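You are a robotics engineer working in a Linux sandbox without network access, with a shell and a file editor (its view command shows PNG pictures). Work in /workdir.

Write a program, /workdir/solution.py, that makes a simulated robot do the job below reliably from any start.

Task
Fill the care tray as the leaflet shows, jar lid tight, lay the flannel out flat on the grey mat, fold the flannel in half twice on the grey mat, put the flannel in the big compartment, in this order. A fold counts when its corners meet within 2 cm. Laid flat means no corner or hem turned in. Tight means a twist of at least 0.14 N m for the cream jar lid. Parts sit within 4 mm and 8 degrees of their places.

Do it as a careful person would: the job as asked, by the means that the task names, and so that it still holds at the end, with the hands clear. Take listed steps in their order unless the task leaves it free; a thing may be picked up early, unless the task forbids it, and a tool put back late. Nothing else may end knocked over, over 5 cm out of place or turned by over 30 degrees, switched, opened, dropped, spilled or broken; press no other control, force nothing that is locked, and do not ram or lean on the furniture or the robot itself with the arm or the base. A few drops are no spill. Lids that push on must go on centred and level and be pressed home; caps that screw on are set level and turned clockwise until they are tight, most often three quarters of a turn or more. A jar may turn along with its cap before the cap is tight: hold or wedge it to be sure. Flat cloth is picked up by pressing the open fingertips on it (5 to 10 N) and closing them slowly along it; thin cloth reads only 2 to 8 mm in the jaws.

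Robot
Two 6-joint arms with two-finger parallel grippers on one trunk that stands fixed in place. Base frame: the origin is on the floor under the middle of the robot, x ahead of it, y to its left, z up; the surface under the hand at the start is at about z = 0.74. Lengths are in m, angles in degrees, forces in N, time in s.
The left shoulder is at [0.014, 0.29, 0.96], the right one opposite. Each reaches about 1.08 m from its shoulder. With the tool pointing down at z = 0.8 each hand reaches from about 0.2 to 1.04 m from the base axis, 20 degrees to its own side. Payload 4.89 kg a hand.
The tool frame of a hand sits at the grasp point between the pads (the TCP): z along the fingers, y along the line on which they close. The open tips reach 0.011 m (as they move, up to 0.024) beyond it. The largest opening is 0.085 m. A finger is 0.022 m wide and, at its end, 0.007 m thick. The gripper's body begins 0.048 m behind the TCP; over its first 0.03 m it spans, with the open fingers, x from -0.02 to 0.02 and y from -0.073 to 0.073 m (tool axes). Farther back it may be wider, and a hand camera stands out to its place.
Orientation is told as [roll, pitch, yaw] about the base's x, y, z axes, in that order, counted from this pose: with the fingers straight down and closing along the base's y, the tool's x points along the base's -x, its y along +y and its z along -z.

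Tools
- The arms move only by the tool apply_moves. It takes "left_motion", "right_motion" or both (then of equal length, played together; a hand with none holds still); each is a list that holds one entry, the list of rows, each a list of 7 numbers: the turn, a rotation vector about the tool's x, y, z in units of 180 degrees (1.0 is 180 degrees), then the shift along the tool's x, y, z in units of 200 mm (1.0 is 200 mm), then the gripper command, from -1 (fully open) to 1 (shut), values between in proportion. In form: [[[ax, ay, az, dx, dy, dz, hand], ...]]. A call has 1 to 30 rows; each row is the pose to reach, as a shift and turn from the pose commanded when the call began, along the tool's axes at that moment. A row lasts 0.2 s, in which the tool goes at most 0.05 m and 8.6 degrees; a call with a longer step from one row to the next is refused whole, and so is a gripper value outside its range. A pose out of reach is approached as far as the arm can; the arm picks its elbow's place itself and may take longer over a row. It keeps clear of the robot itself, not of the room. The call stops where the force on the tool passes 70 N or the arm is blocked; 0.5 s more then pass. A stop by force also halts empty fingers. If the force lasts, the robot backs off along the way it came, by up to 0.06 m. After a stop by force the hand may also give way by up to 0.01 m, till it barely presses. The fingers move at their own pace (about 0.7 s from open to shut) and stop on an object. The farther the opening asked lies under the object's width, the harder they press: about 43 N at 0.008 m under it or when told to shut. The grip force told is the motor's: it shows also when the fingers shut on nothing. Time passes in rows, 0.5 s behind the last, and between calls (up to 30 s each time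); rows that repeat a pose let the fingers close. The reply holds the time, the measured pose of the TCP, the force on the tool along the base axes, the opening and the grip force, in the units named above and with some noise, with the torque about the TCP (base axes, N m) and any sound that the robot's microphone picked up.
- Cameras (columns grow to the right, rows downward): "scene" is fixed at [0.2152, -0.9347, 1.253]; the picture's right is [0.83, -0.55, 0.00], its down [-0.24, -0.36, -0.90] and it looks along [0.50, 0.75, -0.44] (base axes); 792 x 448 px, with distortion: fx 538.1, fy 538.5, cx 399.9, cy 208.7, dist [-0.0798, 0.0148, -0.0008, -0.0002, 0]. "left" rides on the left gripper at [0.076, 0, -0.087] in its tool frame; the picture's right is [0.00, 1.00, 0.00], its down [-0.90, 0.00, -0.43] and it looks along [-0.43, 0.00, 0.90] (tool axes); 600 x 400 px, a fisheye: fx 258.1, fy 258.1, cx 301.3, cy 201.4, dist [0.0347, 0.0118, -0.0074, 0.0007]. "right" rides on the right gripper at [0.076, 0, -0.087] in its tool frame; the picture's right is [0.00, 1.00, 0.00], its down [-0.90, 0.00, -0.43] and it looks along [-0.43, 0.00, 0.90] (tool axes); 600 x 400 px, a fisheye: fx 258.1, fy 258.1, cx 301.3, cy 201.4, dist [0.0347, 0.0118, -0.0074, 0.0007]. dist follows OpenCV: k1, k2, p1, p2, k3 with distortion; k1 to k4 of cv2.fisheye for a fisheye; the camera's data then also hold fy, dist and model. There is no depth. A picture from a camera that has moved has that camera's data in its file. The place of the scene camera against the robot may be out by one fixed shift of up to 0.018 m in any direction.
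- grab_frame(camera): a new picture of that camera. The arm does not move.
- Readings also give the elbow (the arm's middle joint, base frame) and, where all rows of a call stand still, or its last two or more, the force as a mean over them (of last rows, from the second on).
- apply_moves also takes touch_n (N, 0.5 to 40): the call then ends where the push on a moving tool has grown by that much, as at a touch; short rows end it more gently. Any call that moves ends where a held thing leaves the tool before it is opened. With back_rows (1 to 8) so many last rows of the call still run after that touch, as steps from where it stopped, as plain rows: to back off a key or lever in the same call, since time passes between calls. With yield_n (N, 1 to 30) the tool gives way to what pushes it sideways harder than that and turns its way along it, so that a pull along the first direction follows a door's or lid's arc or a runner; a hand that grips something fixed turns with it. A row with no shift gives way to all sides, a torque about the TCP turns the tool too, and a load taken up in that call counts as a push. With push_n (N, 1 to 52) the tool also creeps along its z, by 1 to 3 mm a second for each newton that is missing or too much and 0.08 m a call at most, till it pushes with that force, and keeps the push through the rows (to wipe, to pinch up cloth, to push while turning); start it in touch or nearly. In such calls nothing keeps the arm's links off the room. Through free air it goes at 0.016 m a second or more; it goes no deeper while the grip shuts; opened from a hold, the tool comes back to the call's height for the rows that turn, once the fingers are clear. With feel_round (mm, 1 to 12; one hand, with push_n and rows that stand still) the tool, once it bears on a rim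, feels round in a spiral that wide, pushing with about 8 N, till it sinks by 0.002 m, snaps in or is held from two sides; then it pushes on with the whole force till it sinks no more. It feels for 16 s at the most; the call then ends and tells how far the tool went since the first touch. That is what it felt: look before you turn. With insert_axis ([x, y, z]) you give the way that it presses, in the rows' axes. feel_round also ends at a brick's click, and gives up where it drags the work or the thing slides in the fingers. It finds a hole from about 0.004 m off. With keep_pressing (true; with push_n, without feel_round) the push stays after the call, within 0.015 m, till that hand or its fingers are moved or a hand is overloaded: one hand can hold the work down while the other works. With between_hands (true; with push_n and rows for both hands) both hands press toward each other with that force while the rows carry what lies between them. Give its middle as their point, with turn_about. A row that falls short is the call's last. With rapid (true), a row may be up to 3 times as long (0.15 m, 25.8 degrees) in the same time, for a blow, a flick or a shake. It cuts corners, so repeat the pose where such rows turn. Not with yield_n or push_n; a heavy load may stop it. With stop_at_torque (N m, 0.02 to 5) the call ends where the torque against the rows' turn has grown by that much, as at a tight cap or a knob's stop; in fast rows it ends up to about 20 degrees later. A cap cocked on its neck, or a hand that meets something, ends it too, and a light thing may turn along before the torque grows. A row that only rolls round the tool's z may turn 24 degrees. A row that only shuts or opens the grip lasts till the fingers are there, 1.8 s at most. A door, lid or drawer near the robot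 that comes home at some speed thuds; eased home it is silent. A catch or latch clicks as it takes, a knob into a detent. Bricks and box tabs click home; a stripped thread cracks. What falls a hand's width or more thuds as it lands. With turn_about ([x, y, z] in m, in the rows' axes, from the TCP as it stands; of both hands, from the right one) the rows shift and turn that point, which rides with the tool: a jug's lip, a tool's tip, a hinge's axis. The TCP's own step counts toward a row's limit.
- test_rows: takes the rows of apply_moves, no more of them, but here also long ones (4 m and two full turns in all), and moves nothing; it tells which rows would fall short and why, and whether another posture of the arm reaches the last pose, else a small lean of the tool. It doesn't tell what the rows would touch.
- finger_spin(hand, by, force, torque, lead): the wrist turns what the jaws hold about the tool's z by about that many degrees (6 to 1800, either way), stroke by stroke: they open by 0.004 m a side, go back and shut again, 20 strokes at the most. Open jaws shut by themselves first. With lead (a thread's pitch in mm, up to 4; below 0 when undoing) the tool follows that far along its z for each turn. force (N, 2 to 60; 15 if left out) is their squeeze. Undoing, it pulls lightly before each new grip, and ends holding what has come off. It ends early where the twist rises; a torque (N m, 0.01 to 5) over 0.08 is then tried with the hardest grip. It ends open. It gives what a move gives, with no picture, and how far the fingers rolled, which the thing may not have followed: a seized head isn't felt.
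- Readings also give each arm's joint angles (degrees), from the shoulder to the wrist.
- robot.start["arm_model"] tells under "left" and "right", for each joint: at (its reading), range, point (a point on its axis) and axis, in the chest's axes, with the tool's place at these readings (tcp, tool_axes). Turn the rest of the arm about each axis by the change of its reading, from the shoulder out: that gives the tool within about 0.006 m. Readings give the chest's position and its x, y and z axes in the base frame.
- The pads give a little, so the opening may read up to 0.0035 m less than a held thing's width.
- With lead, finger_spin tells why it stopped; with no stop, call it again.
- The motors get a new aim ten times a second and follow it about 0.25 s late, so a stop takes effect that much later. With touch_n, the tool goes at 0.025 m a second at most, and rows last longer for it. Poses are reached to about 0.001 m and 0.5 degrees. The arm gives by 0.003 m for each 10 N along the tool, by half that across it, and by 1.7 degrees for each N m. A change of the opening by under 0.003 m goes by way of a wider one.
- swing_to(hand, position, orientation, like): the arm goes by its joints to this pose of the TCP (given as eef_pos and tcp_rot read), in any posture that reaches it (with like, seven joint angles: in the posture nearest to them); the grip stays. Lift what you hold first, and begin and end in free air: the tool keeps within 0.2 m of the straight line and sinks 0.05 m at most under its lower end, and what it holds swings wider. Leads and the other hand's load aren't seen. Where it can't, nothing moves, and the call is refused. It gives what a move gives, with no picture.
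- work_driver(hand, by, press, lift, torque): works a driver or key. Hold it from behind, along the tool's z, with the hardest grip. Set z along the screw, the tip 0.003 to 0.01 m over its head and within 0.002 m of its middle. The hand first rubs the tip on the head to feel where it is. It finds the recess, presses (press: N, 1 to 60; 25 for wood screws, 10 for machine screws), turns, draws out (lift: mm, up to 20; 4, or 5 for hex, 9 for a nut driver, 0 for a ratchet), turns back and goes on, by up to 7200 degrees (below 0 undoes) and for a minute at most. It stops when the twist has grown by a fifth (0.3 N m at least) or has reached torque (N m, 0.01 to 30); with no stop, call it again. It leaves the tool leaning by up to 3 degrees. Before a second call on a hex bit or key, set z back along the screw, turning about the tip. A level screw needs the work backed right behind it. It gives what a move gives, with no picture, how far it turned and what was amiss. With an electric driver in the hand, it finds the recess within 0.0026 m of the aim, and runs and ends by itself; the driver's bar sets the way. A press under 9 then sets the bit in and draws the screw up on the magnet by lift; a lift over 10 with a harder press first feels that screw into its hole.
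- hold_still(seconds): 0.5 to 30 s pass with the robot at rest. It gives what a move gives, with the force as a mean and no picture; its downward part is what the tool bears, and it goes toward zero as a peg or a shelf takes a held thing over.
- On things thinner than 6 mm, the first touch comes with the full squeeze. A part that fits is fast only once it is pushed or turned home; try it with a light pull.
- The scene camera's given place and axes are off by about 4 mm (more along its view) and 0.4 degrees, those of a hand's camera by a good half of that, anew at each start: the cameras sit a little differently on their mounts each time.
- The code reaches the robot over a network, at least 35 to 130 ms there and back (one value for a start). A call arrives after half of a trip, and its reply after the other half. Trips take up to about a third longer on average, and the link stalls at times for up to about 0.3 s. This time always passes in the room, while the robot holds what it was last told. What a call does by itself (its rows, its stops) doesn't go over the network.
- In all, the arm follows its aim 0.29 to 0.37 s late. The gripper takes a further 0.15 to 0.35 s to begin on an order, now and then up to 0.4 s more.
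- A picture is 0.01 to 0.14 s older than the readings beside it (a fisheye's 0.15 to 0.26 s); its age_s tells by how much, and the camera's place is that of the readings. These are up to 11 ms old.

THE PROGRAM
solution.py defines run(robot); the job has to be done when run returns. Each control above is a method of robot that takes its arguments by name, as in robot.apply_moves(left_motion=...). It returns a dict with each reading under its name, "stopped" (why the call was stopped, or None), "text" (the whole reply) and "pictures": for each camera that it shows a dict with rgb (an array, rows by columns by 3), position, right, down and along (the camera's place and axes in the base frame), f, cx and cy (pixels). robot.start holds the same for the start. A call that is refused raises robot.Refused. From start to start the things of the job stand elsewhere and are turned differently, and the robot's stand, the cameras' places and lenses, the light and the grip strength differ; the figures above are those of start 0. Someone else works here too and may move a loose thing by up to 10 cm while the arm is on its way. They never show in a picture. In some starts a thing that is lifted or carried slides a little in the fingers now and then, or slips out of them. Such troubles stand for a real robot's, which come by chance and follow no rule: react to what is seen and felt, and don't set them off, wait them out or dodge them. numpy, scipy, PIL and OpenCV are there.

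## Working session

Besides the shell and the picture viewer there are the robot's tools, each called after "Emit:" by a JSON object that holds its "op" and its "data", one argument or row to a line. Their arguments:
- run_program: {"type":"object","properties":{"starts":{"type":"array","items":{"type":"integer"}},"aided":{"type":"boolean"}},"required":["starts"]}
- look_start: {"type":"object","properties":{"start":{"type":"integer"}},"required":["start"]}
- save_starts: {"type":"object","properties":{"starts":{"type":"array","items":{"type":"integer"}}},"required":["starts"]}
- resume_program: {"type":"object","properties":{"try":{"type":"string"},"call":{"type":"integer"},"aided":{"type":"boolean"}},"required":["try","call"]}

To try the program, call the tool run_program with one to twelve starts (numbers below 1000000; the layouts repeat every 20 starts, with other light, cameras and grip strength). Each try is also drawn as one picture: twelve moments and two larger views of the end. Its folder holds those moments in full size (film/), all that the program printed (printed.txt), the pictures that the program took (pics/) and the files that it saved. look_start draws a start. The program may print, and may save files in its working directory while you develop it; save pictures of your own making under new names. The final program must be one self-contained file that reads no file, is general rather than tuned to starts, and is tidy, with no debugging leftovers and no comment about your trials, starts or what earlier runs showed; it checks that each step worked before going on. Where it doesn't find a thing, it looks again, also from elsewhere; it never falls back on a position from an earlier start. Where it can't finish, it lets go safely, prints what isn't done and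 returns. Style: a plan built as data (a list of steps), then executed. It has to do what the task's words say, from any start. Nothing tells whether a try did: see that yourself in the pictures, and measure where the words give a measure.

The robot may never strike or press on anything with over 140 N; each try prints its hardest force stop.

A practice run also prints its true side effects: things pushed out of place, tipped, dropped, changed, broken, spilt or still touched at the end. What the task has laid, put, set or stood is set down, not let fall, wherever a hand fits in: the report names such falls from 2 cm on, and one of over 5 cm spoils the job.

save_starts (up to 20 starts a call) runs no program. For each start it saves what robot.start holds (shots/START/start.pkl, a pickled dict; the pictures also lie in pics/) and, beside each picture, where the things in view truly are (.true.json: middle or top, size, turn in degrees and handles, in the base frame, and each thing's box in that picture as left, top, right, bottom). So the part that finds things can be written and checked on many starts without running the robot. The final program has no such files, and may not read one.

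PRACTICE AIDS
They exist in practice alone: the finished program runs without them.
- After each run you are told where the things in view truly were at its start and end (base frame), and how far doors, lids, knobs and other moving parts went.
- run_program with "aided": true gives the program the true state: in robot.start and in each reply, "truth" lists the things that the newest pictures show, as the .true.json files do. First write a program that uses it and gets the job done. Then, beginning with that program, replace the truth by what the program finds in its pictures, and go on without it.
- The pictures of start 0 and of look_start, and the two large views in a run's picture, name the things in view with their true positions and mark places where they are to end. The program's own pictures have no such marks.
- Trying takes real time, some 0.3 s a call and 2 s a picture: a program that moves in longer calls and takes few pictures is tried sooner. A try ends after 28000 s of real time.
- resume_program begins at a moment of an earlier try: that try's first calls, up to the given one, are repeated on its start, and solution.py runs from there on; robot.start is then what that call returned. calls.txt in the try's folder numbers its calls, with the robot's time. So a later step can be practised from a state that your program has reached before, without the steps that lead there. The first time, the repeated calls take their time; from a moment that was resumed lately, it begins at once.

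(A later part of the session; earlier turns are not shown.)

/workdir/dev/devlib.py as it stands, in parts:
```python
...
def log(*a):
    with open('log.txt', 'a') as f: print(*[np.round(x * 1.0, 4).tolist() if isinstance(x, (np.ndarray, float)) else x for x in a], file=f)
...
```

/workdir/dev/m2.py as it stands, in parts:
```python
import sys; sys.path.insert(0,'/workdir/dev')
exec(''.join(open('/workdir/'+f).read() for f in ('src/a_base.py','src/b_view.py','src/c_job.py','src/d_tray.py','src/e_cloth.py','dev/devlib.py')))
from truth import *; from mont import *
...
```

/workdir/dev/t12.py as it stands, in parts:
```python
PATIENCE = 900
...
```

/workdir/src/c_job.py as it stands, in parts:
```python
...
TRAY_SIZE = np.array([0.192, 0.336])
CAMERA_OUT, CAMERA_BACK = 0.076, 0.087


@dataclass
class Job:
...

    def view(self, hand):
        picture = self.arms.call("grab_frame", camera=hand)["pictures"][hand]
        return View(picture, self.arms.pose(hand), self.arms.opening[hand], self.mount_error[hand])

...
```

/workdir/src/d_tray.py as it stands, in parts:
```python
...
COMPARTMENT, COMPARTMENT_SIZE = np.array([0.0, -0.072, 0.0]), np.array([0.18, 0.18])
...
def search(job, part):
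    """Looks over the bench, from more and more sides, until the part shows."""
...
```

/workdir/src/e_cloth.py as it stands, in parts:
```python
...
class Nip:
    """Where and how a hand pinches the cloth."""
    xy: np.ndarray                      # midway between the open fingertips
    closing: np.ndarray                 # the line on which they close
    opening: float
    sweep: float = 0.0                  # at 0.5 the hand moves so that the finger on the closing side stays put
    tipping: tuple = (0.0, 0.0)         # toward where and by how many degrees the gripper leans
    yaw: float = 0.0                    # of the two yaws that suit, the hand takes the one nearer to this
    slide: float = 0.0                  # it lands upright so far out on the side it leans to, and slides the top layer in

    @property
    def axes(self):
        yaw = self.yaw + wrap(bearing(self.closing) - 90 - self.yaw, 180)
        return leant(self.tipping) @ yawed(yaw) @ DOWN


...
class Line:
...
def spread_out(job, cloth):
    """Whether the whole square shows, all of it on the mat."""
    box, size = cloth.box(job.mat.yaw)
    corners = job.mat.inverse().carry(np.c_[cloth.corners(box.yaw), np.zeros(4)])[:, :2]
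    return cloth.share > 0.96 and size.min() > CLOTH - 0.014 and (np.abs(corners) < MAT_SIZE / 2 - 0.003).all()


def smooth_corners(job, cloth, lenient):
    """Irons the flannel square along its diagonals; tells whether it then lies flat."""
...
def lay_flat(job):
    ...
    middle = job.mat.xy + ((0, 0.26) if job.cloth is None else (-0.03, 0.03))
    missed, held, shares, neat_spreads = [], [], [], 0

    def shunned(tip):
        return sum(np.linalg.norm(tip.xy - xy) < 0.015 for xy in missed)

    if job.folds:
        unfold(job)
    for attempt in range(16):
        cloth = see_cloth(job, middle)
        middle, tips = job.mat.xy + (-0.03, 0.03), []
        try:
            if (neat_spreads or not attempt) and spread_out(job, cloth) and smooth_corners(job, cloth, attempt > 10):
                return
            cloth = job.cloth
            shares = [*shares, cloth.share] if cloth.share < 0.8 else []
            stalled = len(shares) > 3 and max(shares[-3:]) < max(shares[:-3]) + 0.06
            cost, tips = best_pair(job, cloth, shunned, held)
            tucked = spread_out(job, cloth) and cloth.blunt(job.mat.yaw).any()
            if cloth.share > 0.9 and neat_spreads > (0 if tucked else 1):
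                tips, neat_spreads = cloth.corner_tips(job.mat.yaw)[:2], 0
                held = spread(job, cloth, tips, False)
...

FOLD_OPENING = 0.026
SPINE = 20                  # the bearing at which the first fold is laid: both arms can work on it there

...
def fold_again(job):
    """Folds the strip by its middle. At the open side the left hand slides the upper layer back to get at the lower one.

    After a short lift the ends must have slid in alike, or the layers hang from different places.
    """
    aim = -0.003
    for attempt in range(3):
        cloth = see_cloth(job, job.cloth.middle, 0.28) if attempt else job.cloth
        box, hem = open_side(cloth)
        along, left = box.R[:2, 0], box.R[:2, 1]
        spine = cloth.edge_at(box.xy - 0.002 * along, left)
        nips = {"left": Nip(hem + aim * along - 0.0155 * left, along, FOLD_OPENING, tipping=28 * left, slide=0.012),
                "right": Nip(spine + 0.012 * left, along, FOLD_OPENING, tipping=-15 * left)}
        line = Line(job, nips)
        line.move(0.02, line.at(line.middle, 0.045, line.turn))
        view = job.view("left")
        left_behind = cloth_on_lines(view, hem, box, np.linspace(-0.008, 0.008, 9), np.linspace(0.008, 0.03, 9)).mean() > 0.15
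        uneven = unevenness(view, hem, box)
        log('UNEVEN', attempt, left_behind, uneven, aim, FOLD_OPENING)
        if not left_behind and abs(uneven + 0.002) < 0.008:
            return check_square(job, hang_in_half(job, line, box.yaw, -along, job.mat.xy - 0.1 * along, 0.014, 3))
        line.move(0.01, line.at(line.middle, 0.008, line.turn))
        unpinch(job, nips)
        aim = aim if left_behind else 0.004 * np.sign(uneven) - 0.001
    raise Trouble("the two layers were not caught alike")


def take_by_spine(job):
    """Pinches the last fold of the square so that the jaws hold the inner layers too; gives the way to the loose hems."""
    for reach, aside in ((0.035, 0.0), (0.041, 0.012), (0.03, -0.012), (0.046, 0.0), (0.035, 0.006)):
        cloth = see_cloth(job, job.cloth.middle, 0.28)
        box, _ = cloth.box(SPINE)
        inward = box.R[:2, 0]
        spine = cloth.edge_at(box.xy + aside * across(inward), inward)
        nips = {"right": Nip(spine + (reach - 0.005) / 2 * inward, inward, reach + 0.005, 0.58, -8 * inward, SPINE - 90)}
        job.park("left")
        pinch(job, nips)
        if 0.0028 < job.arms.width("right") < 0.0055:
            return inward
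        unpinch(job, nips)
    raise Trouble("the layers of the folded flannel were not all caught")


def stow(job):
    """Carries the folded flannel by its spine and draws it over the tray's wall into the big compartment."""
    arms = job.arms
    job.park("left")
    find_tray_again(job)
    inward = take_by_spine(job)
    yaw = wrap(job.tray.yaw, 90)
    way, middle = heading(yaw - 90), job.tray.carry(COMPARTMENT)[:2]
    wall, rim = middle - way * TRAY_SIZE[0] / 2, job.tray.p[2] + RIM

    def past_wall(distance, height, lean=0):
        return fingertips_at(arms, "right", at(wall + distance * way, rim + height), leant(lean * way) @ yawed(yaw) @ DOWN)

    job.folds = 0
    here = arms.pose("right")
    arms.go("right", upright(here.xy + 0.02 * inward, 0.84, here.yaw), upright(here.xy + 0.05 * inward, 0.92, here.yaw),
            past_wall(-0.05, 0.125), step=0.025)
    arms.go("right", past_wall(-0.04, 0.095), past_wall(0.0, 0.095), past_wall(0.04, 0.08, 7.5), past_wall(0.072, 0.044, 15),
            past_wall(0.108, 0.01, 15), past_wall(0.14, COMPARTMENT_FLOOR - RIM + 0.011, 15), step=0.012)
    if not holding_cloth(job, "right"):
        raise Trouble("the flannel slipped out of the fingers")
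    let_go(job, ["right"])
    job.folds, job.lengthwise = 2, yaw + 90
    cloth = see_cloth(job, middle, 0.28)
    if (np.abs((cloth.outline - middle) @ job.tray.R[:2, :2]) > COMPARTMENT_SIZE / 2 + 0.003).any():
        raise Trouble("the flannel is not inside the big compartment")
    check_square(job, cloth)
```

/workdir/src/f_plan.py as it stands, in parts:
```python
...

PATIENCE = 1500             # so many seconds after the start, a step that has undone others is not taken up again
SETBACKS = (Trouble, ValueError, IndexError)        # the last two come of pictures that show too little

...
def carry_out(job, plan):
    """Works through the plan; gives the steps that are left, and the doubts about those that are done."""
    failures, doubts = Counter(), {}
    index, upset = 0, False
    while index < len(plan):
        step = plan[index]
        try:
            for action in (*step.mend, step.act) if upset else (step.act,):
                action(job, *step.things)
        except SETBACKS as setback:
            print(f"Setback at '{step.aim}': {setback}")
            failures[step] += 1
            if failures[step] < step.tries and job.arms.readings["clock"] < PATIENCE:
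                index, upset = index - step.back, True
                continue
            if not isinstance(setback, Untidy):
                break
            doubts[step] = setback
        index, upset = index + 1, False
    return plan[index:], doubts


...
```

```bash
cd /workdir; cat > /tmp/h.py <<'E'
import sys, glob, re, numpy as np
from scipy.spatial.transform import Rotation as Ro
def FL(l): return np.array(eval(l[l.index('[['):l.index(']]')+2]))
for d in sorted(glob.glob('/workdir/runs/05[2-7]_start*')):
    name='S35'; last=None; rel=None
    for l in open(d+'/log.txt'):
        if l.startswith('TRIAL'): name=l.split()[1]
        m=re.search(r' r (\[.*?\]) (\[.*?\]) F(\[.*?\]) w([\d.]+)',l)
        if m and ' l [' not in l:
            w=float(m[4])
            if last and 0.001<last[2]<0.006 and 0.028<w<0.032: rel=(eval(m[1]),eval(m[2]),eval(m[3]))
            last=(m[1],m[2],w)
        if l.startswith('SHOW') and 'FL [[' in l:
            if rel and l.split()[2] in('fold2','stowed') and name[0]=='S':
                R=Ro.from_euler('xyz',rel[1],degrees=True).as_matrix()@np.diag([-1,1,-1.]); tip=np.array(rel[0])+0.023*R[:,2]; C=FL(l[l.index('FL [['):])
                g=np.linalg.norm(C[:,None]-C[None],axis=-1).max()
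                if g<0.027: print(d[14:],name,l.split()[2],np.round((C[:,:2]-tip[:2])@(R[:2,1]/np.linalg.norm(R[:2,1]))*1e3),'F',rel[2])
            rel=None
E
python3 /tmp/h.py
```

```text
052_start105 S35 stowed [ 83.  85. 104.  97.] F [0.0, 0.0, 0.4]
052_start114 S35 stowed [107.  88.  97. 112.] F [-0.5, -0.2, -0.4]
052_start81 S35 stowed [107. 110. 111. 104.] F [0.1, 0.7, 1.1]
052_start83 S35 stowed [ 97.  99. 112. 116.] F [-0.8, 0.0, 0.2]
052_start84 S35 stowed [113. 106. 101. 103.] F [-0.2, -1.1, 0.5]
052_start87 S35 stowed [102. 114. 112. 113.] F [0.0, 0.8, 0.1]
052_start99 S35 stowed [112.  99. 106. 110.] F [-0.2, -0.1, -0.4]
053_start80 S35 stowed [ 98. 100. 104. 104.] F [-0.3, 0.6, 0.0]
053_start82 S35 stowed [107. 109. 109. 105.] F [0.1, -0.2, 0.7]
053_start86 S35 stowed [111.  98. 108. 100.] F [1.0, -0.1, -0.1]
053_start89 S35 stowed [108. 113. 116. 102.] F [0.3, -0.1, 0.4]
053_start96 S35 stowed [111.  95. 103. 109.] F [-0.1, 0.5, -1.1]
054_start104 S35 stowed [ 98.  98. 108. 100.] F [0.9, -0.1, 0.5]
054_start109 S35 stowed [105. 105. 114.  97.] F [-0.2, -0.6, -0.8]
056_start132 S35 stowed [ 96. 104. 104.  88.] F [-0.9, -1.1, -0.2]
056_start137 S35 stowed [108.  98.  92. 113.] F [0.2, -0.8, 0.0]
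056_start140 S35 stowed [102. 109. 113. 115.] F [0.6, -0.1, -0.3]
057_start161 S24 fold2 [117. 109. 113. 117.] F [1.1, -0.9, 0.1]
057_start163 S24 fold2 [125. 126. 120. 115.] F [-0.6, 0.6, 0.5]
057_start164 S24 fold2 [123. 117. 114. 125.] F [0.2, 0.2, 0.4]
057_start166 S24 fold2 [125. 121. 113. 112.] F [-0.1, -0.3, 1.0]
057_start175 S24 fold2 [111. 117. 118. 111.] F [-1.3, -0.8, 0.5]
057_start179 S24 fold2 [125. 113. 118. 123.] F [1.0, -0.4, -0.1]
```

```bash
cd /workdir; python3 - <<'E'
s=open('src/e_cloth.py').read()
def rep(a,b):
    global s
    assert s.count(a)==1,(a,s.count(a)); s=s.replace(a,b)
rep("FOLD_OPENING = 0.026\n","")
s=s.replace("FOLD_OPENING, tipping","0.026, tipping")
rep("        log('UNEVEN', attempt, left_behind, uneven, aim, FOLD_OPENING)\n","")
rep("((0.035, 0.0), (0.041, 0.012), (0.03, -0.012), (0.046, 0.0), (0.035, 0.006))","((0.0245, 0.0), (0.0245, 0.014), (0.0225, -0.014), (0.027, 0.006), (0.035, -0.006))")
rep("0.0028 < job.arms.width","0.0026 < job.arms.width")
rep("past_wall(-0.05, 0.125)","past_wall(-0.05, 0.135)")
rep("""past_wall(-0.04, 0.095), past_wall(0.0, 0.095), past_wall(0.04, 0.08, 7.5), past_wall(0.072, 0.044, 15),
            past_wall(0.108, 0.01, 15), past_wall(0.14, COMPARTMENT""","""past_wall(-0.04, 0.105), past_wall(0.0, 0.105), past_wall(0.044, 0.088, 7.5), past_wall(0.078, 0.048, 15),
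            past_wall(0.114, 0.01, 15), past_wall(0.146, COMPARTMENT""")
rep("for attempt in range(16):","for attempt in range(24):")
rep("""            if (neat_spreads or not attempt) and spread_out(job, cloth) and smooth_corners(job, cloth, attempt > 10):
""","""            lenient = attempt > 18 or not job.patient
            if (neat_spreads or not attempt) and spread_out(job, cloth) and smooth_corners(job, cloth, lenient):
""")
open('src/e_cloth.py','w').write(s)
s=open('src/f_plan.py').read()
rep("PATIENCE = 1500             # so many seconds after the start, a step that has undone others is not taken up again\n","")
rep('job.arms.readings["clock"] < PATIENCE','job.patient')
open('src/f_plan.py','w').write(s)
s=open('src/c_job.py').read()
rep("CAMERA_OUT, CAMERA_BACK = 0.076, 0.087\n","CAMERA_OUT, CAMERA_BACK = 0.076, 0.087\nPATIENCE = 2400             # so many seconds after the start, a step that fails is not taken up again\n")
rep("    def view(self, hand):",'''    @property
    def patient(self):
        return self.arms.readings["clock"] < PATIENCE

    def view(self, hand):''')
open('src/c_job.py','w').write(s)
E
sed -n 215,420p src/d_tray.py; cat dev/t12.py
```

```text
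        pose = fit.pose
    return fit


def spot_on_bench(job, part, views, in_tray=False):
    return spot_part(job, part, views, job.mat.xy + (-0.48, -BENCH_WIDTH), job.mat.xy + (0.5, 0.15), TABLE, in_tray)


def note_places(job):
    """Notes where the newest survey shows the parts that are still to be put in."""
    for part in PARTS:
        score, pose = spot_on_bench(job, part, job.survey)
        job.places[part] = pose if score > 0.8 and part not in job.seated else None


def search(job, part):
    """Looks over the bench, from more and more sides, until the part shows."""
    views = []
    for attempt in range(3):
        views += survey(job, attempt)
        note_places(job)
        for in_tray in (False, True)[:attempt + 1]:
            score, pose = spot_on_bench(job, part, views, in_tray)
            if score > (0.6 if attempt else 0.8):
                return pose
    raise Trouble(f"the {part.name} is not to be seen")


# ---------------------------------------------------------------- moving the parts

HOVER = 0.04                # from the fingertips to the top of a part while it is looked at
SPARE = 0.014               # by so much the jaws are wider than a part on the way down


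def tip_length(opening):
    return TIP - 0.056 + np.sqrt(0.057 ** 2 - (opening / 2 - 0.006) ** 2)


def jaw_width(part, pose, tool):
    """The part's width along the line on which the fingers close."""
    return part.size[int(abs(pose.R[:, 1] @ tool.R[:, 1]) > 0.7)]


def clearance(job, part, tool, width):
    """How much room the fingers have beside the tray and the other parts."""
    fingers = tool.carry([(x, side * (width + SPARE) / 2 + side * y, 0.015)
                          for x in (-0.011, 0, 0.011) for y in (0.0, 0.01) for side in (-1, 1)])[:, :2]
    gaps = [other.distance(pose, fingers).min() for other, pose in neighbours(job, part).items()
            if (other, part) != (JAR, LID)]
    if job.room_beside_tray(tool.xy) > 0:
        gaps += [job.room_beside_tray(fingers).min(), fingers[:, 1].min() - job.mat.p[1] + BENCH_WIDTH + 0.005]
    return min(gaps + [0.02])


def rate(job, part, pose, tool, yaw):
    """The lower, the better a tool pose suits for holding the part there."""
    if not job.arms.reaches("right", tool.shifted(0.09 * UP)) or abs(tool.yaw) > 135:
        return np.inf
    room = clearance(job, part, tool, jaw_width(part, pose, tool))
    return angle_between(tool.R, upright(tool.xy, 0, tool.yaw).R) / 8 + abs(tool.yaw - yaw) / 90 - room / 0.004 + 10 * (room < 0.002)


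def choose_grip(job, part, pose, yaw):
    """The tool pose for taking a part: clear of its neighbours, and pitched only as far as the reach asks for."""
    turns = range(0, 360, 15 if not part.symmetry else 180 if max(part.size) > OPEN else 90)
    grips = []
    for turn in turns:
        for pitch in np.radians(np.arange(-36, 37, 3)):
            axes = yawed(turn + (pose.yaw if part.symmetry else 0)) @ turned((0, pitch, 0)) @ DOWN
            tips = pose.p + UP * (part.grip_height + 0.008 * abs(np.sin(pitch)))
            grips.append(Pose(tips - tip_length(jaw_width(part, pose, Pose(tips, axes))) * axes[:, 2], axes))
    grip = min(grips, key=lambda tool: rate(job, part, pose, tool, yaw))
    if rate(job, part, pose, grip, yaw) == np.inf:
        raise Trouble(f"the {part.name} is out of reach")
    return grip


def travel(job, goal, z, *more, step=0.045):
    """Takes the right hand to a pose by way of a level path at least that high."""
    arms = job.arms
    now = arms.pose("right")
    z = max(z, min(now.p[2], goal.p[2]))
    over = [arms.leaning("right", Pose(at(pose.xy, max(z, pose.p[2])), pose.R)) for pose in (now, goal)]
    arms.go("right", *over, goal, *more, step=step)


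def sight(job, part):
    """Hovers over the part until it shows where it was thought to be; gives its pose and the grip for it."""
    arms = job.arms
    pose = job.places.get(part)
    for _ in range(6):
        pose = pose or search(job, part)
        grip = choose_grip(job, part, pose, arms.pose("right").yaw / 2)
        travel(job, grip.shifted(UP * (part.height - part.grip_height + HOVER)), 0.86, OPEN)
        view = job.view("right")
        by_tray = job.room_beside_tray(pose.xy) < 0.01
        score, rough = spot_part(job, part, [view], pose.xy - 0.13, pose.xy + 0.13, pose.p[2], by_tray)
        fit = fit_part(part, view, rough, (0.01, 0.01, 0, 0, 0, 0.2 * bool(part.symmetry)), (0.006, 0.003, 0.002))
        if score < 0.45 or fit.support < 0.3:
            pose = None
            continue
        moved, pose = np.linalg.norm(fit.pose.p - pose.p), fit.pose
        job.places[part] = pose
        if moved < 0.012:
            job.looks.setdefault(part, (view, pose))
            return pose, choose_grip(job, part, pose, grip.yaw)
    raise Trouble(f"the {part.name} does not show clearly")


def close_on(job, part, width):
    job.gripping = True
    job.arms.go("right", max(width - part.squeeze, SHUT))


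def holding_part(job):
    return job.gripping and job.arms.width("right") > job.arms.opening["right"] + 0.002


def check_hold(job, part, held):
    width = jaw_width(part, held, Pose(np.zeros(3), np.eye(3)))
    if not holding_part(job) or abs(job.arms.width("right") - width + 0.0015) > 0.0035:
        raise Trouble(f"the {part.name} is not in the fingers")


def take(job, part, pose, grip):
    """Picks the part up; gives its pose in the tool's frame."""
    arms = job.arms
    above = grip.shifted(UP * (part.height - part.grip_height + 0.012))
    arms.go("right", jaw_width(part, pose, grip) + SPARE, above, above, step=0.02)
    if arms.feel("right", grip, touch_n=6) and arms.pose("right").p[2] > grip.p[2] + 0.004:
        raise Trouble(f"the fingers met something on their way down to the {part.name}")
    close_on(job, part, jaw_width(part, pose, grip))
    held = Pose((arms.pose("right").inverse() @ pose).p * (1, 0, 1), grip.R.T @ pose.R)
    check_hold(job, part, held)
    return held


def choose_release(job, part, held, seat):
    """The tool pose that brings the held part to its seat, in the best of the turns that look the same."""
    tools = [seat @ Pose(np.zeros(3), yawed(turn)) @ held.inverse() for turn in range(0, 360, part.symmetry or 15)]
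    yaw = job.arms.pose("right").yaw
    return min(tools, key=lambda tool: rate(job, part, tool @ held, tool, yaw))


def shows_in_hand(job, part, held, view):
    """Whether the part's colour shows where it should be between the fingers."""
    points = (job.arms.pose("right") @ held).carry(part.outline(part.height, -0.012).points)
    return np.mean(part.colour(*shades(view.sample(view.project(points)[None]))) > 0) > 0.6


def carry_over(job, part, held, height):
    """Brings the held part over its pocket; gives the tool pose that has it that high above the pocket's floor."""
    tallest = max([job.tray.p[2] + POCKET_FLOOR + other.height for other in job.seated] + [TABLE + JAR.height])
    seat = seat_of(job, part).shifted(height * UP)
    hover = choose_release(job, part, held, seat).shifted(UP * max(0.016, tallest + 0.008 - seat.p[2]))
    travel(job, hover, hover.p[2] + 0.004, step=0.03)
    check_hold(job, part, held)
    view = job.view("right")
    if part is LID and not shows_in_hand(job, part, held, view):
        raise Trouble(f"the {part.name} has slid in the fingers")
    follow_tray(job, view)
    return choose_release(job, part, held, seat_of(job, part).shifted(height * UP))


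def release(job):
    arms = job.arms
    job.gripping = False
    arms.go("right", min(arms.width("right") + 0.009, OPEN))
    arms.go("right", arms.pose("right").shifted(0.035 * UP), step=0.015)


def put_in(job, part, held):
    """Lowers the held part into its pocket, feeling for it if it lands on the rim."""
    arms = job.arms
    seated = carry_over(job, part, held, 0.0)
    arms.settle("right", seated.shifted(UP * (INSERT_TOP - POCKET_FLOOR + 0.005)))
    check_hold(job, part, held)
    arms.feel("right", seated.shifted(-0.002 * UP), step=0.002, touch_n=4)
    check_hold(job, part, held)
    if arms.pose("right").p[2] > seated.p[2] + 0.005:
        down = -arms.pose("right").R[2]
        arms.play({"right": [(arms.pose("right"), SHUT)] * 3}, push_n=8, feel_round=5, insert_axis=[*map(float, down)])
    release(job)


def feel_height(job, top, yaw, opening):
    """By how much the fingertips meet something above that place; minus infinity if they meet nothing."""
    arms = job.arms
    axes = arms.leaning("right", upright(top.xy, top.p[2] + 0.06, yaw)).R
    lowest = 0.011 * abs(axes[2, 0]) + opening / 2 * abs(axes[2, 1])
    touch = Pose(top.p + UP * lowest - tip_length(opening) * axes[:, 2], axes)
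    travel(job, touch.shifted(0.022 * UP), 0, opening, touch.shifted(0.012 * UP), step=0.02)
    touched = arms.feel("right", touch.shifted(-0.005 * UP), step=0.0015, touch_n=3)
    excess = arms.pose("right").p[2] - touch.p[2] if touched else -np.inf
    arms.go("right", touch.shifted(0.035 * UP), step=0.015)
    return excess


def feel_top(job, part, height):
    """By how much whatever is in the part's pocket stands higher than that."""
    seat, yaw = seat_of(job, part), job.arms.pose("right").yaw
    yaw += wrap(seat.yaw - yaw, 90) * bool(part.symmetry)
    return feel_height(job, seat.shifted(height * UP), yaw, jaw_width(part, seat, upright(seat.xy, 0, yaw)) - 0.014)


def sits(job, part):
PATIENCE = 900
def run(robot):
    global PLAN
    instrument(); PLAN = [logged_step(s) for s in PLAN]
    final_run(Spy(robot))
```

```bash
cd /workdir && wc -l src/*.py && cat src/d_tray_fallen.py && cat src/f_plan.py && cat src/c_job.py
```

```text
  231 src/a_base.py
  210 src/b_view.py
   97 src/c_job.py
  512 src/d_tray.py
  253 src/d_tray_fallen.py
  698 src/e_cloth.py
   73 src/f_plan.py
 2074 total
# ---------------------------------------------------------------- a part that has slipped or fallen

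FREE_SPOT = np.array([-0.22, 0.0])          # from the mat's middle to the free bench in front of it
SHADE_BINS = (16, 36, 40)


def shade_bins(chart):
    light, red, blue = shades(cv2.GaussianBlur(chart.rgb, (0, 0), 0.7))
    scaled = (np.log(light) + 2.2) / 0.2, (red + 0.6) / 0.04, (blue + 1.4) / 0.05
    return np.ravel_multi_index([each.astype(int) for each in scaled], SHADE_BINS, mode="clip")


def frequency(bins):
    """How common each shade is among these."""
    counts = np.bincount(bins, minlength=np.prod(SHADE_BINS)).reshape(SHADE_BINS) / max(len(bins), 1)
    return gaussian_filter(counts, 0.8).ravel() + 1e-4


def standing(part, pose):
    """The points that span an upright part."""
    return pose.carry(part.solid + UP * part.height / 2)


def lie(part, pose):
    """The yaw that a part has, or would have if it were rolled upright about its longer side."""
    return bearing(pose.R[:2, 0]) if part.size[0] > part.size[1] else pose.yaw


def own_shades(job, part):
    view, pose = job.looks[part]
    chart = Chart([view], pose.xy - 0.07, pose.xy + 0.07, pose.p[2] + part.height, 0.001)
    inside = cv2.erode(chart.behind(view, standing(part, pose)).astype(np.uint8), np.ones((3, 3))) > 0
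    return frequency(shade_bins(chart)[inside & chart.seen])


def expected(job, part, chart, view):
    """Numbers the cells by what ought to show there: 0 for the bench, then the mat, the tray, its insert and each part."""
    tray = joined(*(rectangle(np.zeros(2), TRAY_SIZE + 0.003, z, 1, 0) for z in (0, RIM)))
    things = [job.mat.carry(rectangle(np.zeros(2), MAT_SIZE + 0.006, 0, 1, 0).points), job.tray.carry(tray.points),
              job.tray.carry(rectangle(INSERT[:2], INSERT_SIZE, INSERT_TOP, 1, 0).points),
              *(standing(other, pose) for other, pose in neighbours(job, part).items())]
    numbers = np.zeros(chart.seen.shape, int)
    for number, points in enumerate(things, 1):
        numbers[chart.behind(view, points)] = number
    return np.where(chart.seen, numbers, -1)


def evidence(job, part, view, xy, reach=0.14):
    """A chart round a place, and for each cell how much more it looks like the part than like what ought to be there.

    The look of a wide surface is taken from the rest of it, beyond where the part itself could reach.
    """
    chart = Chart([view], xy - reach, xy + reach, TABLE + INSERT_TOP, reach / 93)
    numbers, bins, own = expected(job, part, chart, view), shade_bins(chart), own_shades(job, part) + 1.2e-4
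    odds = np.zeros(chart.seen.shape)
    for row, column in np.ndindex(12, 12):
        block = np.s_[16 * row:16 * row + 16, 16 * column:16 * column + 16]
        beyond = np.linalg.norm(chart.xy - chart.xy[block].mean((0, 1)), axis=-1) > max(part.size) + 0.005
        for number in set(numbers[block].flat) - {-1}:
            usual = numbers == number
            usual &= beyond | ((usual & beyond).sum() < 0.4 * usual.sum())
            odds[block] += (numbers[block] == number) * np.log(own / frequency(bins[usual]))[bins[block]]
    ahead, aside = np.moveaxis(chart.xy - job.mat.xy, -1, 0)
    bench = (aside > 0.01 - BENCH_WIDTH) & ((ahead < MAT_SIZE[0] / 2) | (aside < -LEAFLET_REACH))
    return chart, np.clip(odds, -1.5, np.where(bench & ~is_table(chart.rgb), 1.5, -0.5 * chart.seen))


def likeliest(part, charts, odds):
    blurred = gaussian_filter(sum(odds), 0.25 * np.mean(part.size) / charts[0].cell)
    return charts[0].xy[np.unravel_index(blurred.argmax(), blurred.shape)]


def fit_solid(job, part, views, xy):
    """The pose about its middle, turned in any way, that best explains the views; and the mean evidence for it."""
    charts, odds = zip(*(evidence(job, part, view, xy) for view in views))
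    peak, solid = likeliest(part, charts, odds), part.solid
    on_insert = (np.abs(job.tray.inverse().carry(at(peak, 0)) - INSERT)[:2] < INSERT_SIZE / 2).all()
    floors = (TABLE + POCKET_FLOOR * on_insert,
              MAT_TOP if job.room_beside_tray(peak) > 0.03 else TABLE + POCKET_FLOOR + JAR.height)

    def pose_of(state):
        axes = turned(state[3:])
        return Pose(state[:3] - UP * (solid @ axes[2]).min(), axes)

    def covered(state):
        points = pose_of(state).carry(solid)
        return np.concatenate([each[chart.behind(view, points)] for view, chart, each in zip(views, charts, odds)])

    def misfit(state):
        return -covered(state).sum()

    bounds = [*zip(peak - 0.025, peak + 0.025), floors, *[(-2 * np.pi, 2 * np.pi)] * 3]
    found = differential_evolution(misfit, bounds, maxiter=100, popsize=12, tol=0.002, seed=0, polish=False).x
    fits = []
    for turn in np.pi / 2 * np.array([(0, 0, 0), (1, 0, 0), (-1, 0, 0), (0, 1, 0), (0, -1, 0), (2, 0, 0)]):
        state = np.r_[found[:3], (Rotation.from_rotvec(found[3:]) * Rotation.from_rotvec(turn)).as_rotvec()]
        simplex = [state, *(state + np.diag([0.003, 0.003, -0.003, 0.15, 0.15, 0.15]))]
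        fits.append(minimize(misfit, state, method="Nelder-Mead", bounds=bounds,
                             options={"initial_simplex": simplex, "maxfev": 250}))
    best = min(fits, key=lambda fit: fit.fun)
    pose = pose_of(best.x)
    upside_down = part is not JAR and pose.R[2, 2] < 0
    return pose.nudged((0, 0, 0, np.pi * upside_down, 0, 0)), -best.fun / max(len(covered(best.x)), 1)


def lying(job, part):
    """Looks from three sides at where the part should be; gives its pose about its middle, and the views."""
    xy = job.places[part].xy
    for attempt in range(4):
        views = [job.look("right", xy - 0.06 * heading(yaw), 0.21, yaw) for yaw in (-95, 0, 95)]
        pose, strength = fit_solid(job, part, views, xy)
        if strength > 0.35 and np.linalg.norm(pose.xy - xy) < 0.06:
            return pose, views
        xy = pose.xy
        if strength <= 0.35:
            middle = job.mat.xy + (0, -0.25)
            xy = likeliest(part, *zip(*(evidence(job, part, view, middle, 0.42) for view in survey(job, attempt))))
    raise Trouble(f"the {part.name} does not show clearly")


def quarter_turns(job, part, pose, views):
    """How many quarter turns a part that lies on the bench is from standing upright."""
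    top = pose.carry(part.solid)[:, 2].max()
    face = Pose(at(pose.xy, top), yawed(lie(part, pose))).carry(np.r_[part.outline(0, -0.008).points, part.outline(0, -0.016).points])
    seen = [shades(view.sample(view.project(face)[None])) for view in views]
    if part is BRUSH:
        return int(max(np.mean(beech(*each)) for each in seen) < 0.65)
    if abs(pose.R[2, 2]) < 0.7:
        return 1
    if part is LID:
        return 2 * (feel_height(job, Pose(at(pose.xy, top), np.eye(3)), 0.0, SHUT) < -0.004)
    if part in (BLACK_TIN, BROWN_TIN):
        return 2 * (min(np.median(light) for light, _, _ in seen) > 0.9)
    return 2 * (pose.R[2, 2] < 0)


def skyline(job, part, xy):
    """How high the tray and the other parts stand at these places."""
    local = (xy - job.tray.xy) @ job.tray.R[:2, :2]
    areas = [(np.abs(local - middle[:2]) < size / 2).all(1)
             for middle, size in ((COMPARTMENT, COMPARTMENT_SIZE), (INSERT, INSERT_SIZE), (np.zeros(2), TRAY_SIZE))]
    height = job.tray.p[2] + np.select(areas, (COMPARTMENT_FLOOR, INSERT_TOP, RIM), 0.002)
    for other, pose in neighbours(job, part).items():
        height = np.maximum(height, (other.distance(pose, xy) < 0.002) * (pose.p[2] + other.height))
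    return height


def grip_as_it_lies(job, part, pose):
    """The tool pose that best takes the part by two sides, clear of what stands round it; and its width there."""
    def option(yaw):
        along, closing = heading(yaw), heading(yaw + 90)
        width = np.ptp(pose.carry(part.solid)[:, :2] @ closing)
        own = np.abs(closing @ pose.R[:2])
        skew = np.arccos(min(own[:2].max() if part.symmetry else np.hypot(*own[:2]), 1))
        fingers = np.array([pose.xy + x * along + side * (width / 2 + y) * closing
                            for x in (-0.011, 0, 0.011) for y in (0.003, 0.01, 0.017) for side in (-1, 1)])
        tips = max(pose.p[2] - 0.005, skyline(job, part, fingers).max() + 0.001)
        cost = skew / 0.15 + tips / 0.004 + width / 0.03 + abs(yaw) / 180 + 100 * (width > OPEN - 0.01)
        return cost, yaw, tips, width

    _, yaw, tips, width = min(map(option, range(-135, 136, 5)))
    axes = job.arms.leaning("right", upright(pose.xy, tips + 0.06, yaw)).R
    return Pose(at(pose.xy, tips) - tip_length(width) * axes[:, 2], axes), width


def set_down(job):
    """Sets what the fingers hold down on the free bench, with their line toward the shoulder."""
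    arms, spot = job.arms, job.mat.xy + FREE_SPOT
    now = arms.pose("right")
    axes = yawed(bearing(spot - arms.shoulder["right"][:2]) - 90 - now.yaw) @ now.R
    travel(job, Pose(at(spot, 0.83), axes), 0.87, step=0.03)
    arms.feel("right", arms.pose("right").shifted(-0.075 * UP), touch_n=3)


def roll_over(job, part, pose, width, way):
    """Turns the part between the fingers by most of a quarter turn about their line, and lets it settle."""
    arms = job.arms
    level = upright(pose.xy, 0, arms.pose("right").yaw).R
    first, last = (-35, 45)[::way]

    def pitch(degrees):
        return turned(level[:, 1] * np.radians(degrees))

    def resting(axes):
        return Pose(at(pose.xy, TABLE - (part.solid @ axes[2]).min()), axes)

    def round_it(degrees):
        axes = pitch(degrees) @ level
        tips = resting(pose.R).p + 0.004 * axes[:, 2]
        tips[2] = max(tips[2], TABLE + 0.002 + 0.011 * abs(axes[2, 0]))
        return Pose(tips - tip_length(width) * axes[:, 2], axes)

    arms.go("right", min(width + 0.01, OPEN), round_it(0), round_it(first), step=0.01)
    close_on(job, part, width)
    held = resting(pose.R).inverse() @ arms.pose("right")
    arms.go("right", *((resting(pitch(turn) @ pose.R) @ held).shifted(0.015 * UP) for turn in np.linspace(0, last - first, 4)),
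            step=0.01)
    arms.feel("right", arms.pose("right").shifted(-0.025 * UP), step=0.002, touch_n=3)
    return resting(pitch(90 * way) @ pose.R)


def fetch(job, part, pose, turns):
    """Takes the part as it lies to the free bench, and turns it over there by so many quarter turns."""
    arms = job.arms
    grip, width = grip_as_it_lies(job, part, pose)
    travel(job, grip.shifted(0.04 * UP), 0.88, min(width + SPARE + 0.004, OPEN))
    arms.feel("right", grip, touch_n=4)
    close_on(job, part, width)
    if not holding_part(job):
        close_on(job, part, SHUT)
    if not holding_part(job):
        raise Trouble(f"the {part.name} is not in the fingers")
    held, width = arms.pose("right").inverse() @ pose, arms.width("right")
    set_down(job)
    pose = arms.pose("right") @ Pose(held.p * (1, 0, 1), held.R)
    way = 1 if np.cross(arms.pose("right").R[:, 1], pose.R[:, 2])[2] > 0 else -1
    for _ in range(turns):
        pose = roll_over(job, part, pose, width, way)
    job.places[part] = Pose(at(pose.xy, TABLE), yawed(lie(part, pose)))
    release(job)


def free_fingers(job, part):
    """After a mishap: sets the part down if it is still held, and lifts the hand."""
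    if holding_part(job):
        set_down(job)
    if job.gripping:
        xy = job.arms.pose("right").xy
        job.places[part] = Pose(at(xy, ground(job, xy)), np.eye(3))
    release(job)


def stand_up(job, part):
    """Finds the part again, however it lies, and sees that it stands upright on the bench or sits in its pocket."""
    find_tray_again(job)
    if part not in job.looks or job.places[part] is None:
        return
    for _ in range(4):
        pose, views = lying(job, part)
        job.places[part] = Pose(at(pose.xy, ground(job, pose.xy)), yawed(lie(part, pose)))
        on_bench = job.room_beside_tray(pose.xy) > 0 and pose.carry(part.solid)[:, 2].min() < MAT_TOP + 0.003
        at_pocket = part is not LID and np.linalg.norm(pose.xy - seat_of(job, part).xy) < 0.004
        turns = quarter_turns(job, part, pose, views) if on_bench or at_pocket else 0
        level = abs(pose.R[2, 0]) < 0.2 if part is BRUSH else pose.R[2, 2] > 0.94
        if not turns and on_bench and level:
            return
        if not turns and at_pocket and sits(job, part):
            job.seated.append(part)
            return
        fetch(job, part, pose, turns * (on_bench and part is not BRUSH))
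    raise Trouble(f"the {part.name} does not stand upright")


# ---------------------------------------------------------------- the plan

SETBACKS = (Trouble, ValueError, IndexError)        # the last two come of pictures that show too little


@dataclass(frozen=True)
class Step:
    aim: str
    act: object
    things: tuple = ()      # what it is about; given to act and mend
    mend: tuple = ()        # done before it is tried again; the first of these frees the hands
    back: int = 0           # how many steps before it are undone when it fails
    tries: int = 3


def part_step(aim, act, part):
    return Step(aim, act, (part,), (free_fingers, stand_up), tries=8)


def cloth_step(aim, act, back):
    return Step(aim, act, mend=(put_cloth_down,), back=back, tries=12)


PLAN = [
    Step("find the grey mat", find_mat),
    Step("find the care tray", find_tray),
    Step("find the parts", note_places),
    *(part_step(f"put the {part.name} in its pocket", seat_part, part) for part in PARTS if part is not LID),
    part_step("screw the jar's lid tight", screw_lid, LID),
    Step("slide the care tray off the grey mat", clear_mat, mend=(release,)),
    cloth_step("lay the flannel out flat on the grey mat", lay_flat, back=0),
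    cloth_step("fold the flannel in half", fold_once, back=1),
    cloth_step("fold the flannel in half again", fold_again, back=2),
    cloth_step("put the flannel in the big compartment", stow, back=3),
]


def carry_out(job, plan):
    """Works through the plan; gives the steps that are left, and the doubts about those that are done."""
    failures, doubts = Counter(), {}
    index, upset = 0, False
    while index < len(plan):
        step = plan[index]
        try:
            for action in (*step.mend, step.act) if upset else (step.act,):
                action(job, *step.things)
        except SETBACKS as setback:
            print(f"Setback at '{step.aim}': {setback}")
            failures[step] += 1
            if failures[step] < step.tries and job.patient:
                index, upset = index - step.back, True
                continue
            if not isinstance(setback, Untidy):
                break
            doubts[step] = setback
        index, upset = index + 1, False
    return plan[index:], doubts


def run(robot):
    job = Job(Arms(robot))
    left, doubts = carry_out(job, PLAN)
    with suppress(*SETBACKS):
        if left and left[0].mend:
            left[0].mend[0](job, *left[0].things)
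    with suppress(*SETBACKS):
        job.park(*HANDS)
    for step, doubt in doubts.items():
        print(f"Not done neatly: {step.aim} ({doubt})")
    for step in left:
        print(f"Not done: {step.aim}")
    if not left and not doubts:
        print("The tray is filled and the folded flannel lies in the big compartment.")
# ---------------------------------------------------------------- the job's state

MAT_SIZE, MAT_TOP = np.array([0.33, 0.35]), TABLE + 0.002
TRAY_SIZE = np.array([0.192, 0.336])
CAMERA_OUT, CAMERA_BACK = 0.076, 0.087
PATIENCE = 2400             # so many seconds after the start, a step that fails is not taken up again


@dataclass
class Job:
    """The arms, and what has been learnt about the bench so far."""
    arms: Arms
    mount_error: dict = field(default_factory=lambda: {hand: np.zeros(6) for hand in HANDS})
    mat: Pose = None
    tray: Pose = None
    survey: list = field(default_factory=list)
    places: dict = field(default_factory=dict)      # where the loose parts are thought to be
    looks: dict = field(default_factory=dict)       # a close view of each part, with its pose in that view
    seated: list = field(default_factory=list)
    gripping: bool = False                          # whether the right hand has been shut on a part
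    cloth: object = None                            # the flannel as it was last seen
    folds: int = 0
    lengthwise: float = 0.0                         # the bearing of the first fold, toward the loose corners

    @property
    def patient(self):
        return self.arms.readings["clock"] < PATIENCE

    def view(self, hand):
        picture = self.arms.call("grab_frame", camera=hand)["pictures"][hand]
        return View(picture, self.arms.pose(hand), self.arms.opening[hand], self.mount_error[hand])

    def viewpoint(self, hand, xy, height, yaw=0.0):
        """A tool pose whose camera is that high over the table and has the place in its clear field."""
        xy = xy + heading(yaw) * (CAMERA_OUT - 0.13 * height)
        return self.arms.leaning(hand, upright(xy, TABLE + height - CAMERA_BACK, yaw))

    def look(self, hand, xy, height, yaw=0.0):
        now = self.arms.pose(hand)
        lifted = self.arms.leaning(hand, Pose(at(now.xy, max(now.p[2], 0.87)), now.R))
        self.arms.go(hand, lifted, self.viewpoint(hand, xy, height, yaw), OPEN)
        return self.view(hand)

    def room_beside_tray(self, xy):
        local = (xy - self.tray.xy) @ yawed(self.tray.yaw)[:2, :2]
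        return np.linalg.norm(np.maximum(np.abs(local) - TRAY_SIZE / 2, 0), axis=-1)

    def rest_pose(self, hand):
        y = 0.1 if self.mat is None else self.mat.p[1]
        return upright((0.48, y + SIDE[hand] * 0.48), 1.02)

    def park(self, *hands):
        """Lifts the hands and takes them to their own sides, out of each other's way."""
        paths = {}
        for hand in hands:
            now = self.arms.pose(hand)
            lifted = self.arms.leaning(hand, upright(now.xy, max(now.p[2], 0.93), now.yaw))
            paths[hand] = [lifted, self.rest_pose(hand)]
        if any(np.linalg.norm(self.arms.pose(hand).p - path[-1].p) > 0.03 for hand, path in paths.items()):
            self.arms.move(**paths)


# ---------------------------------------------------------------- the mat

def spot_mat(views):
    chart = Chart(views, (0.3, -0.35), (1.1, 0.55), MAT_TOP, 0.005)
    light, red, blue = shades(chart.rgb)
    grey = (np.abs(red + 0.04) < 0.07) & (np.abs(blue + 0.05) < 0.08) & (light > 0.5) & (light < 1.15)
    a, b = MAT_SIZE / 2
    layers = [(grey, [(0, 0, a + 0.03, b + 0.03, -1.0), (0, 0, a, b, 1.0)]),
              (-1.0 * is_table(chart.rgb), [(0, 0, a, b, 1.0)])]
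    score, xy, yaw = best_match(chart, layers, range(-15, 16, 3))
    return Pose(at(xy, MAT_TOP), yawed(yaw)) if score > 0.3 else None


def find_mat(job):
    """Finds the mat with the left camera, and with it that camera's error on its mount."""
    job.park("right")
    views = []
    for xy in ((0.68, 0.12), (0.75, 0.0), (0.6, 0.25)):
        views.append(job.look("left", np.array(xy), 0.42))
        mat = spot_mat(views)
        if mat is not None:
            break
    else:
        raise Trouble("the grey mat is not to be seen")
    job.mat = mat
    job.park("right")
    for offset, height, yaw in (((0, 0.06), 0.32, 70), ((-0.06, 0.03), 0.27, 0), ((0, -0.03), 0.32, -70)):
        views.append(job.look("left", mat.xy + offset, height, yaw))
    fit = fit_outline(views, mat, rectangle(np.zeros(2), MAT_SIZE, 0, 0.008), greener_outside,
                      (0.02, 0.02, 0, 0, 0, 0.05), (0.015, 0.008, 0.004, 0.003), calibrate=True)
    if fit.support < 0.35:
        raise Trouble("the edges of the grey mat are unclear")
    job.mat, job.mount_error["left"] = fit.pose, fit.mount_error
```

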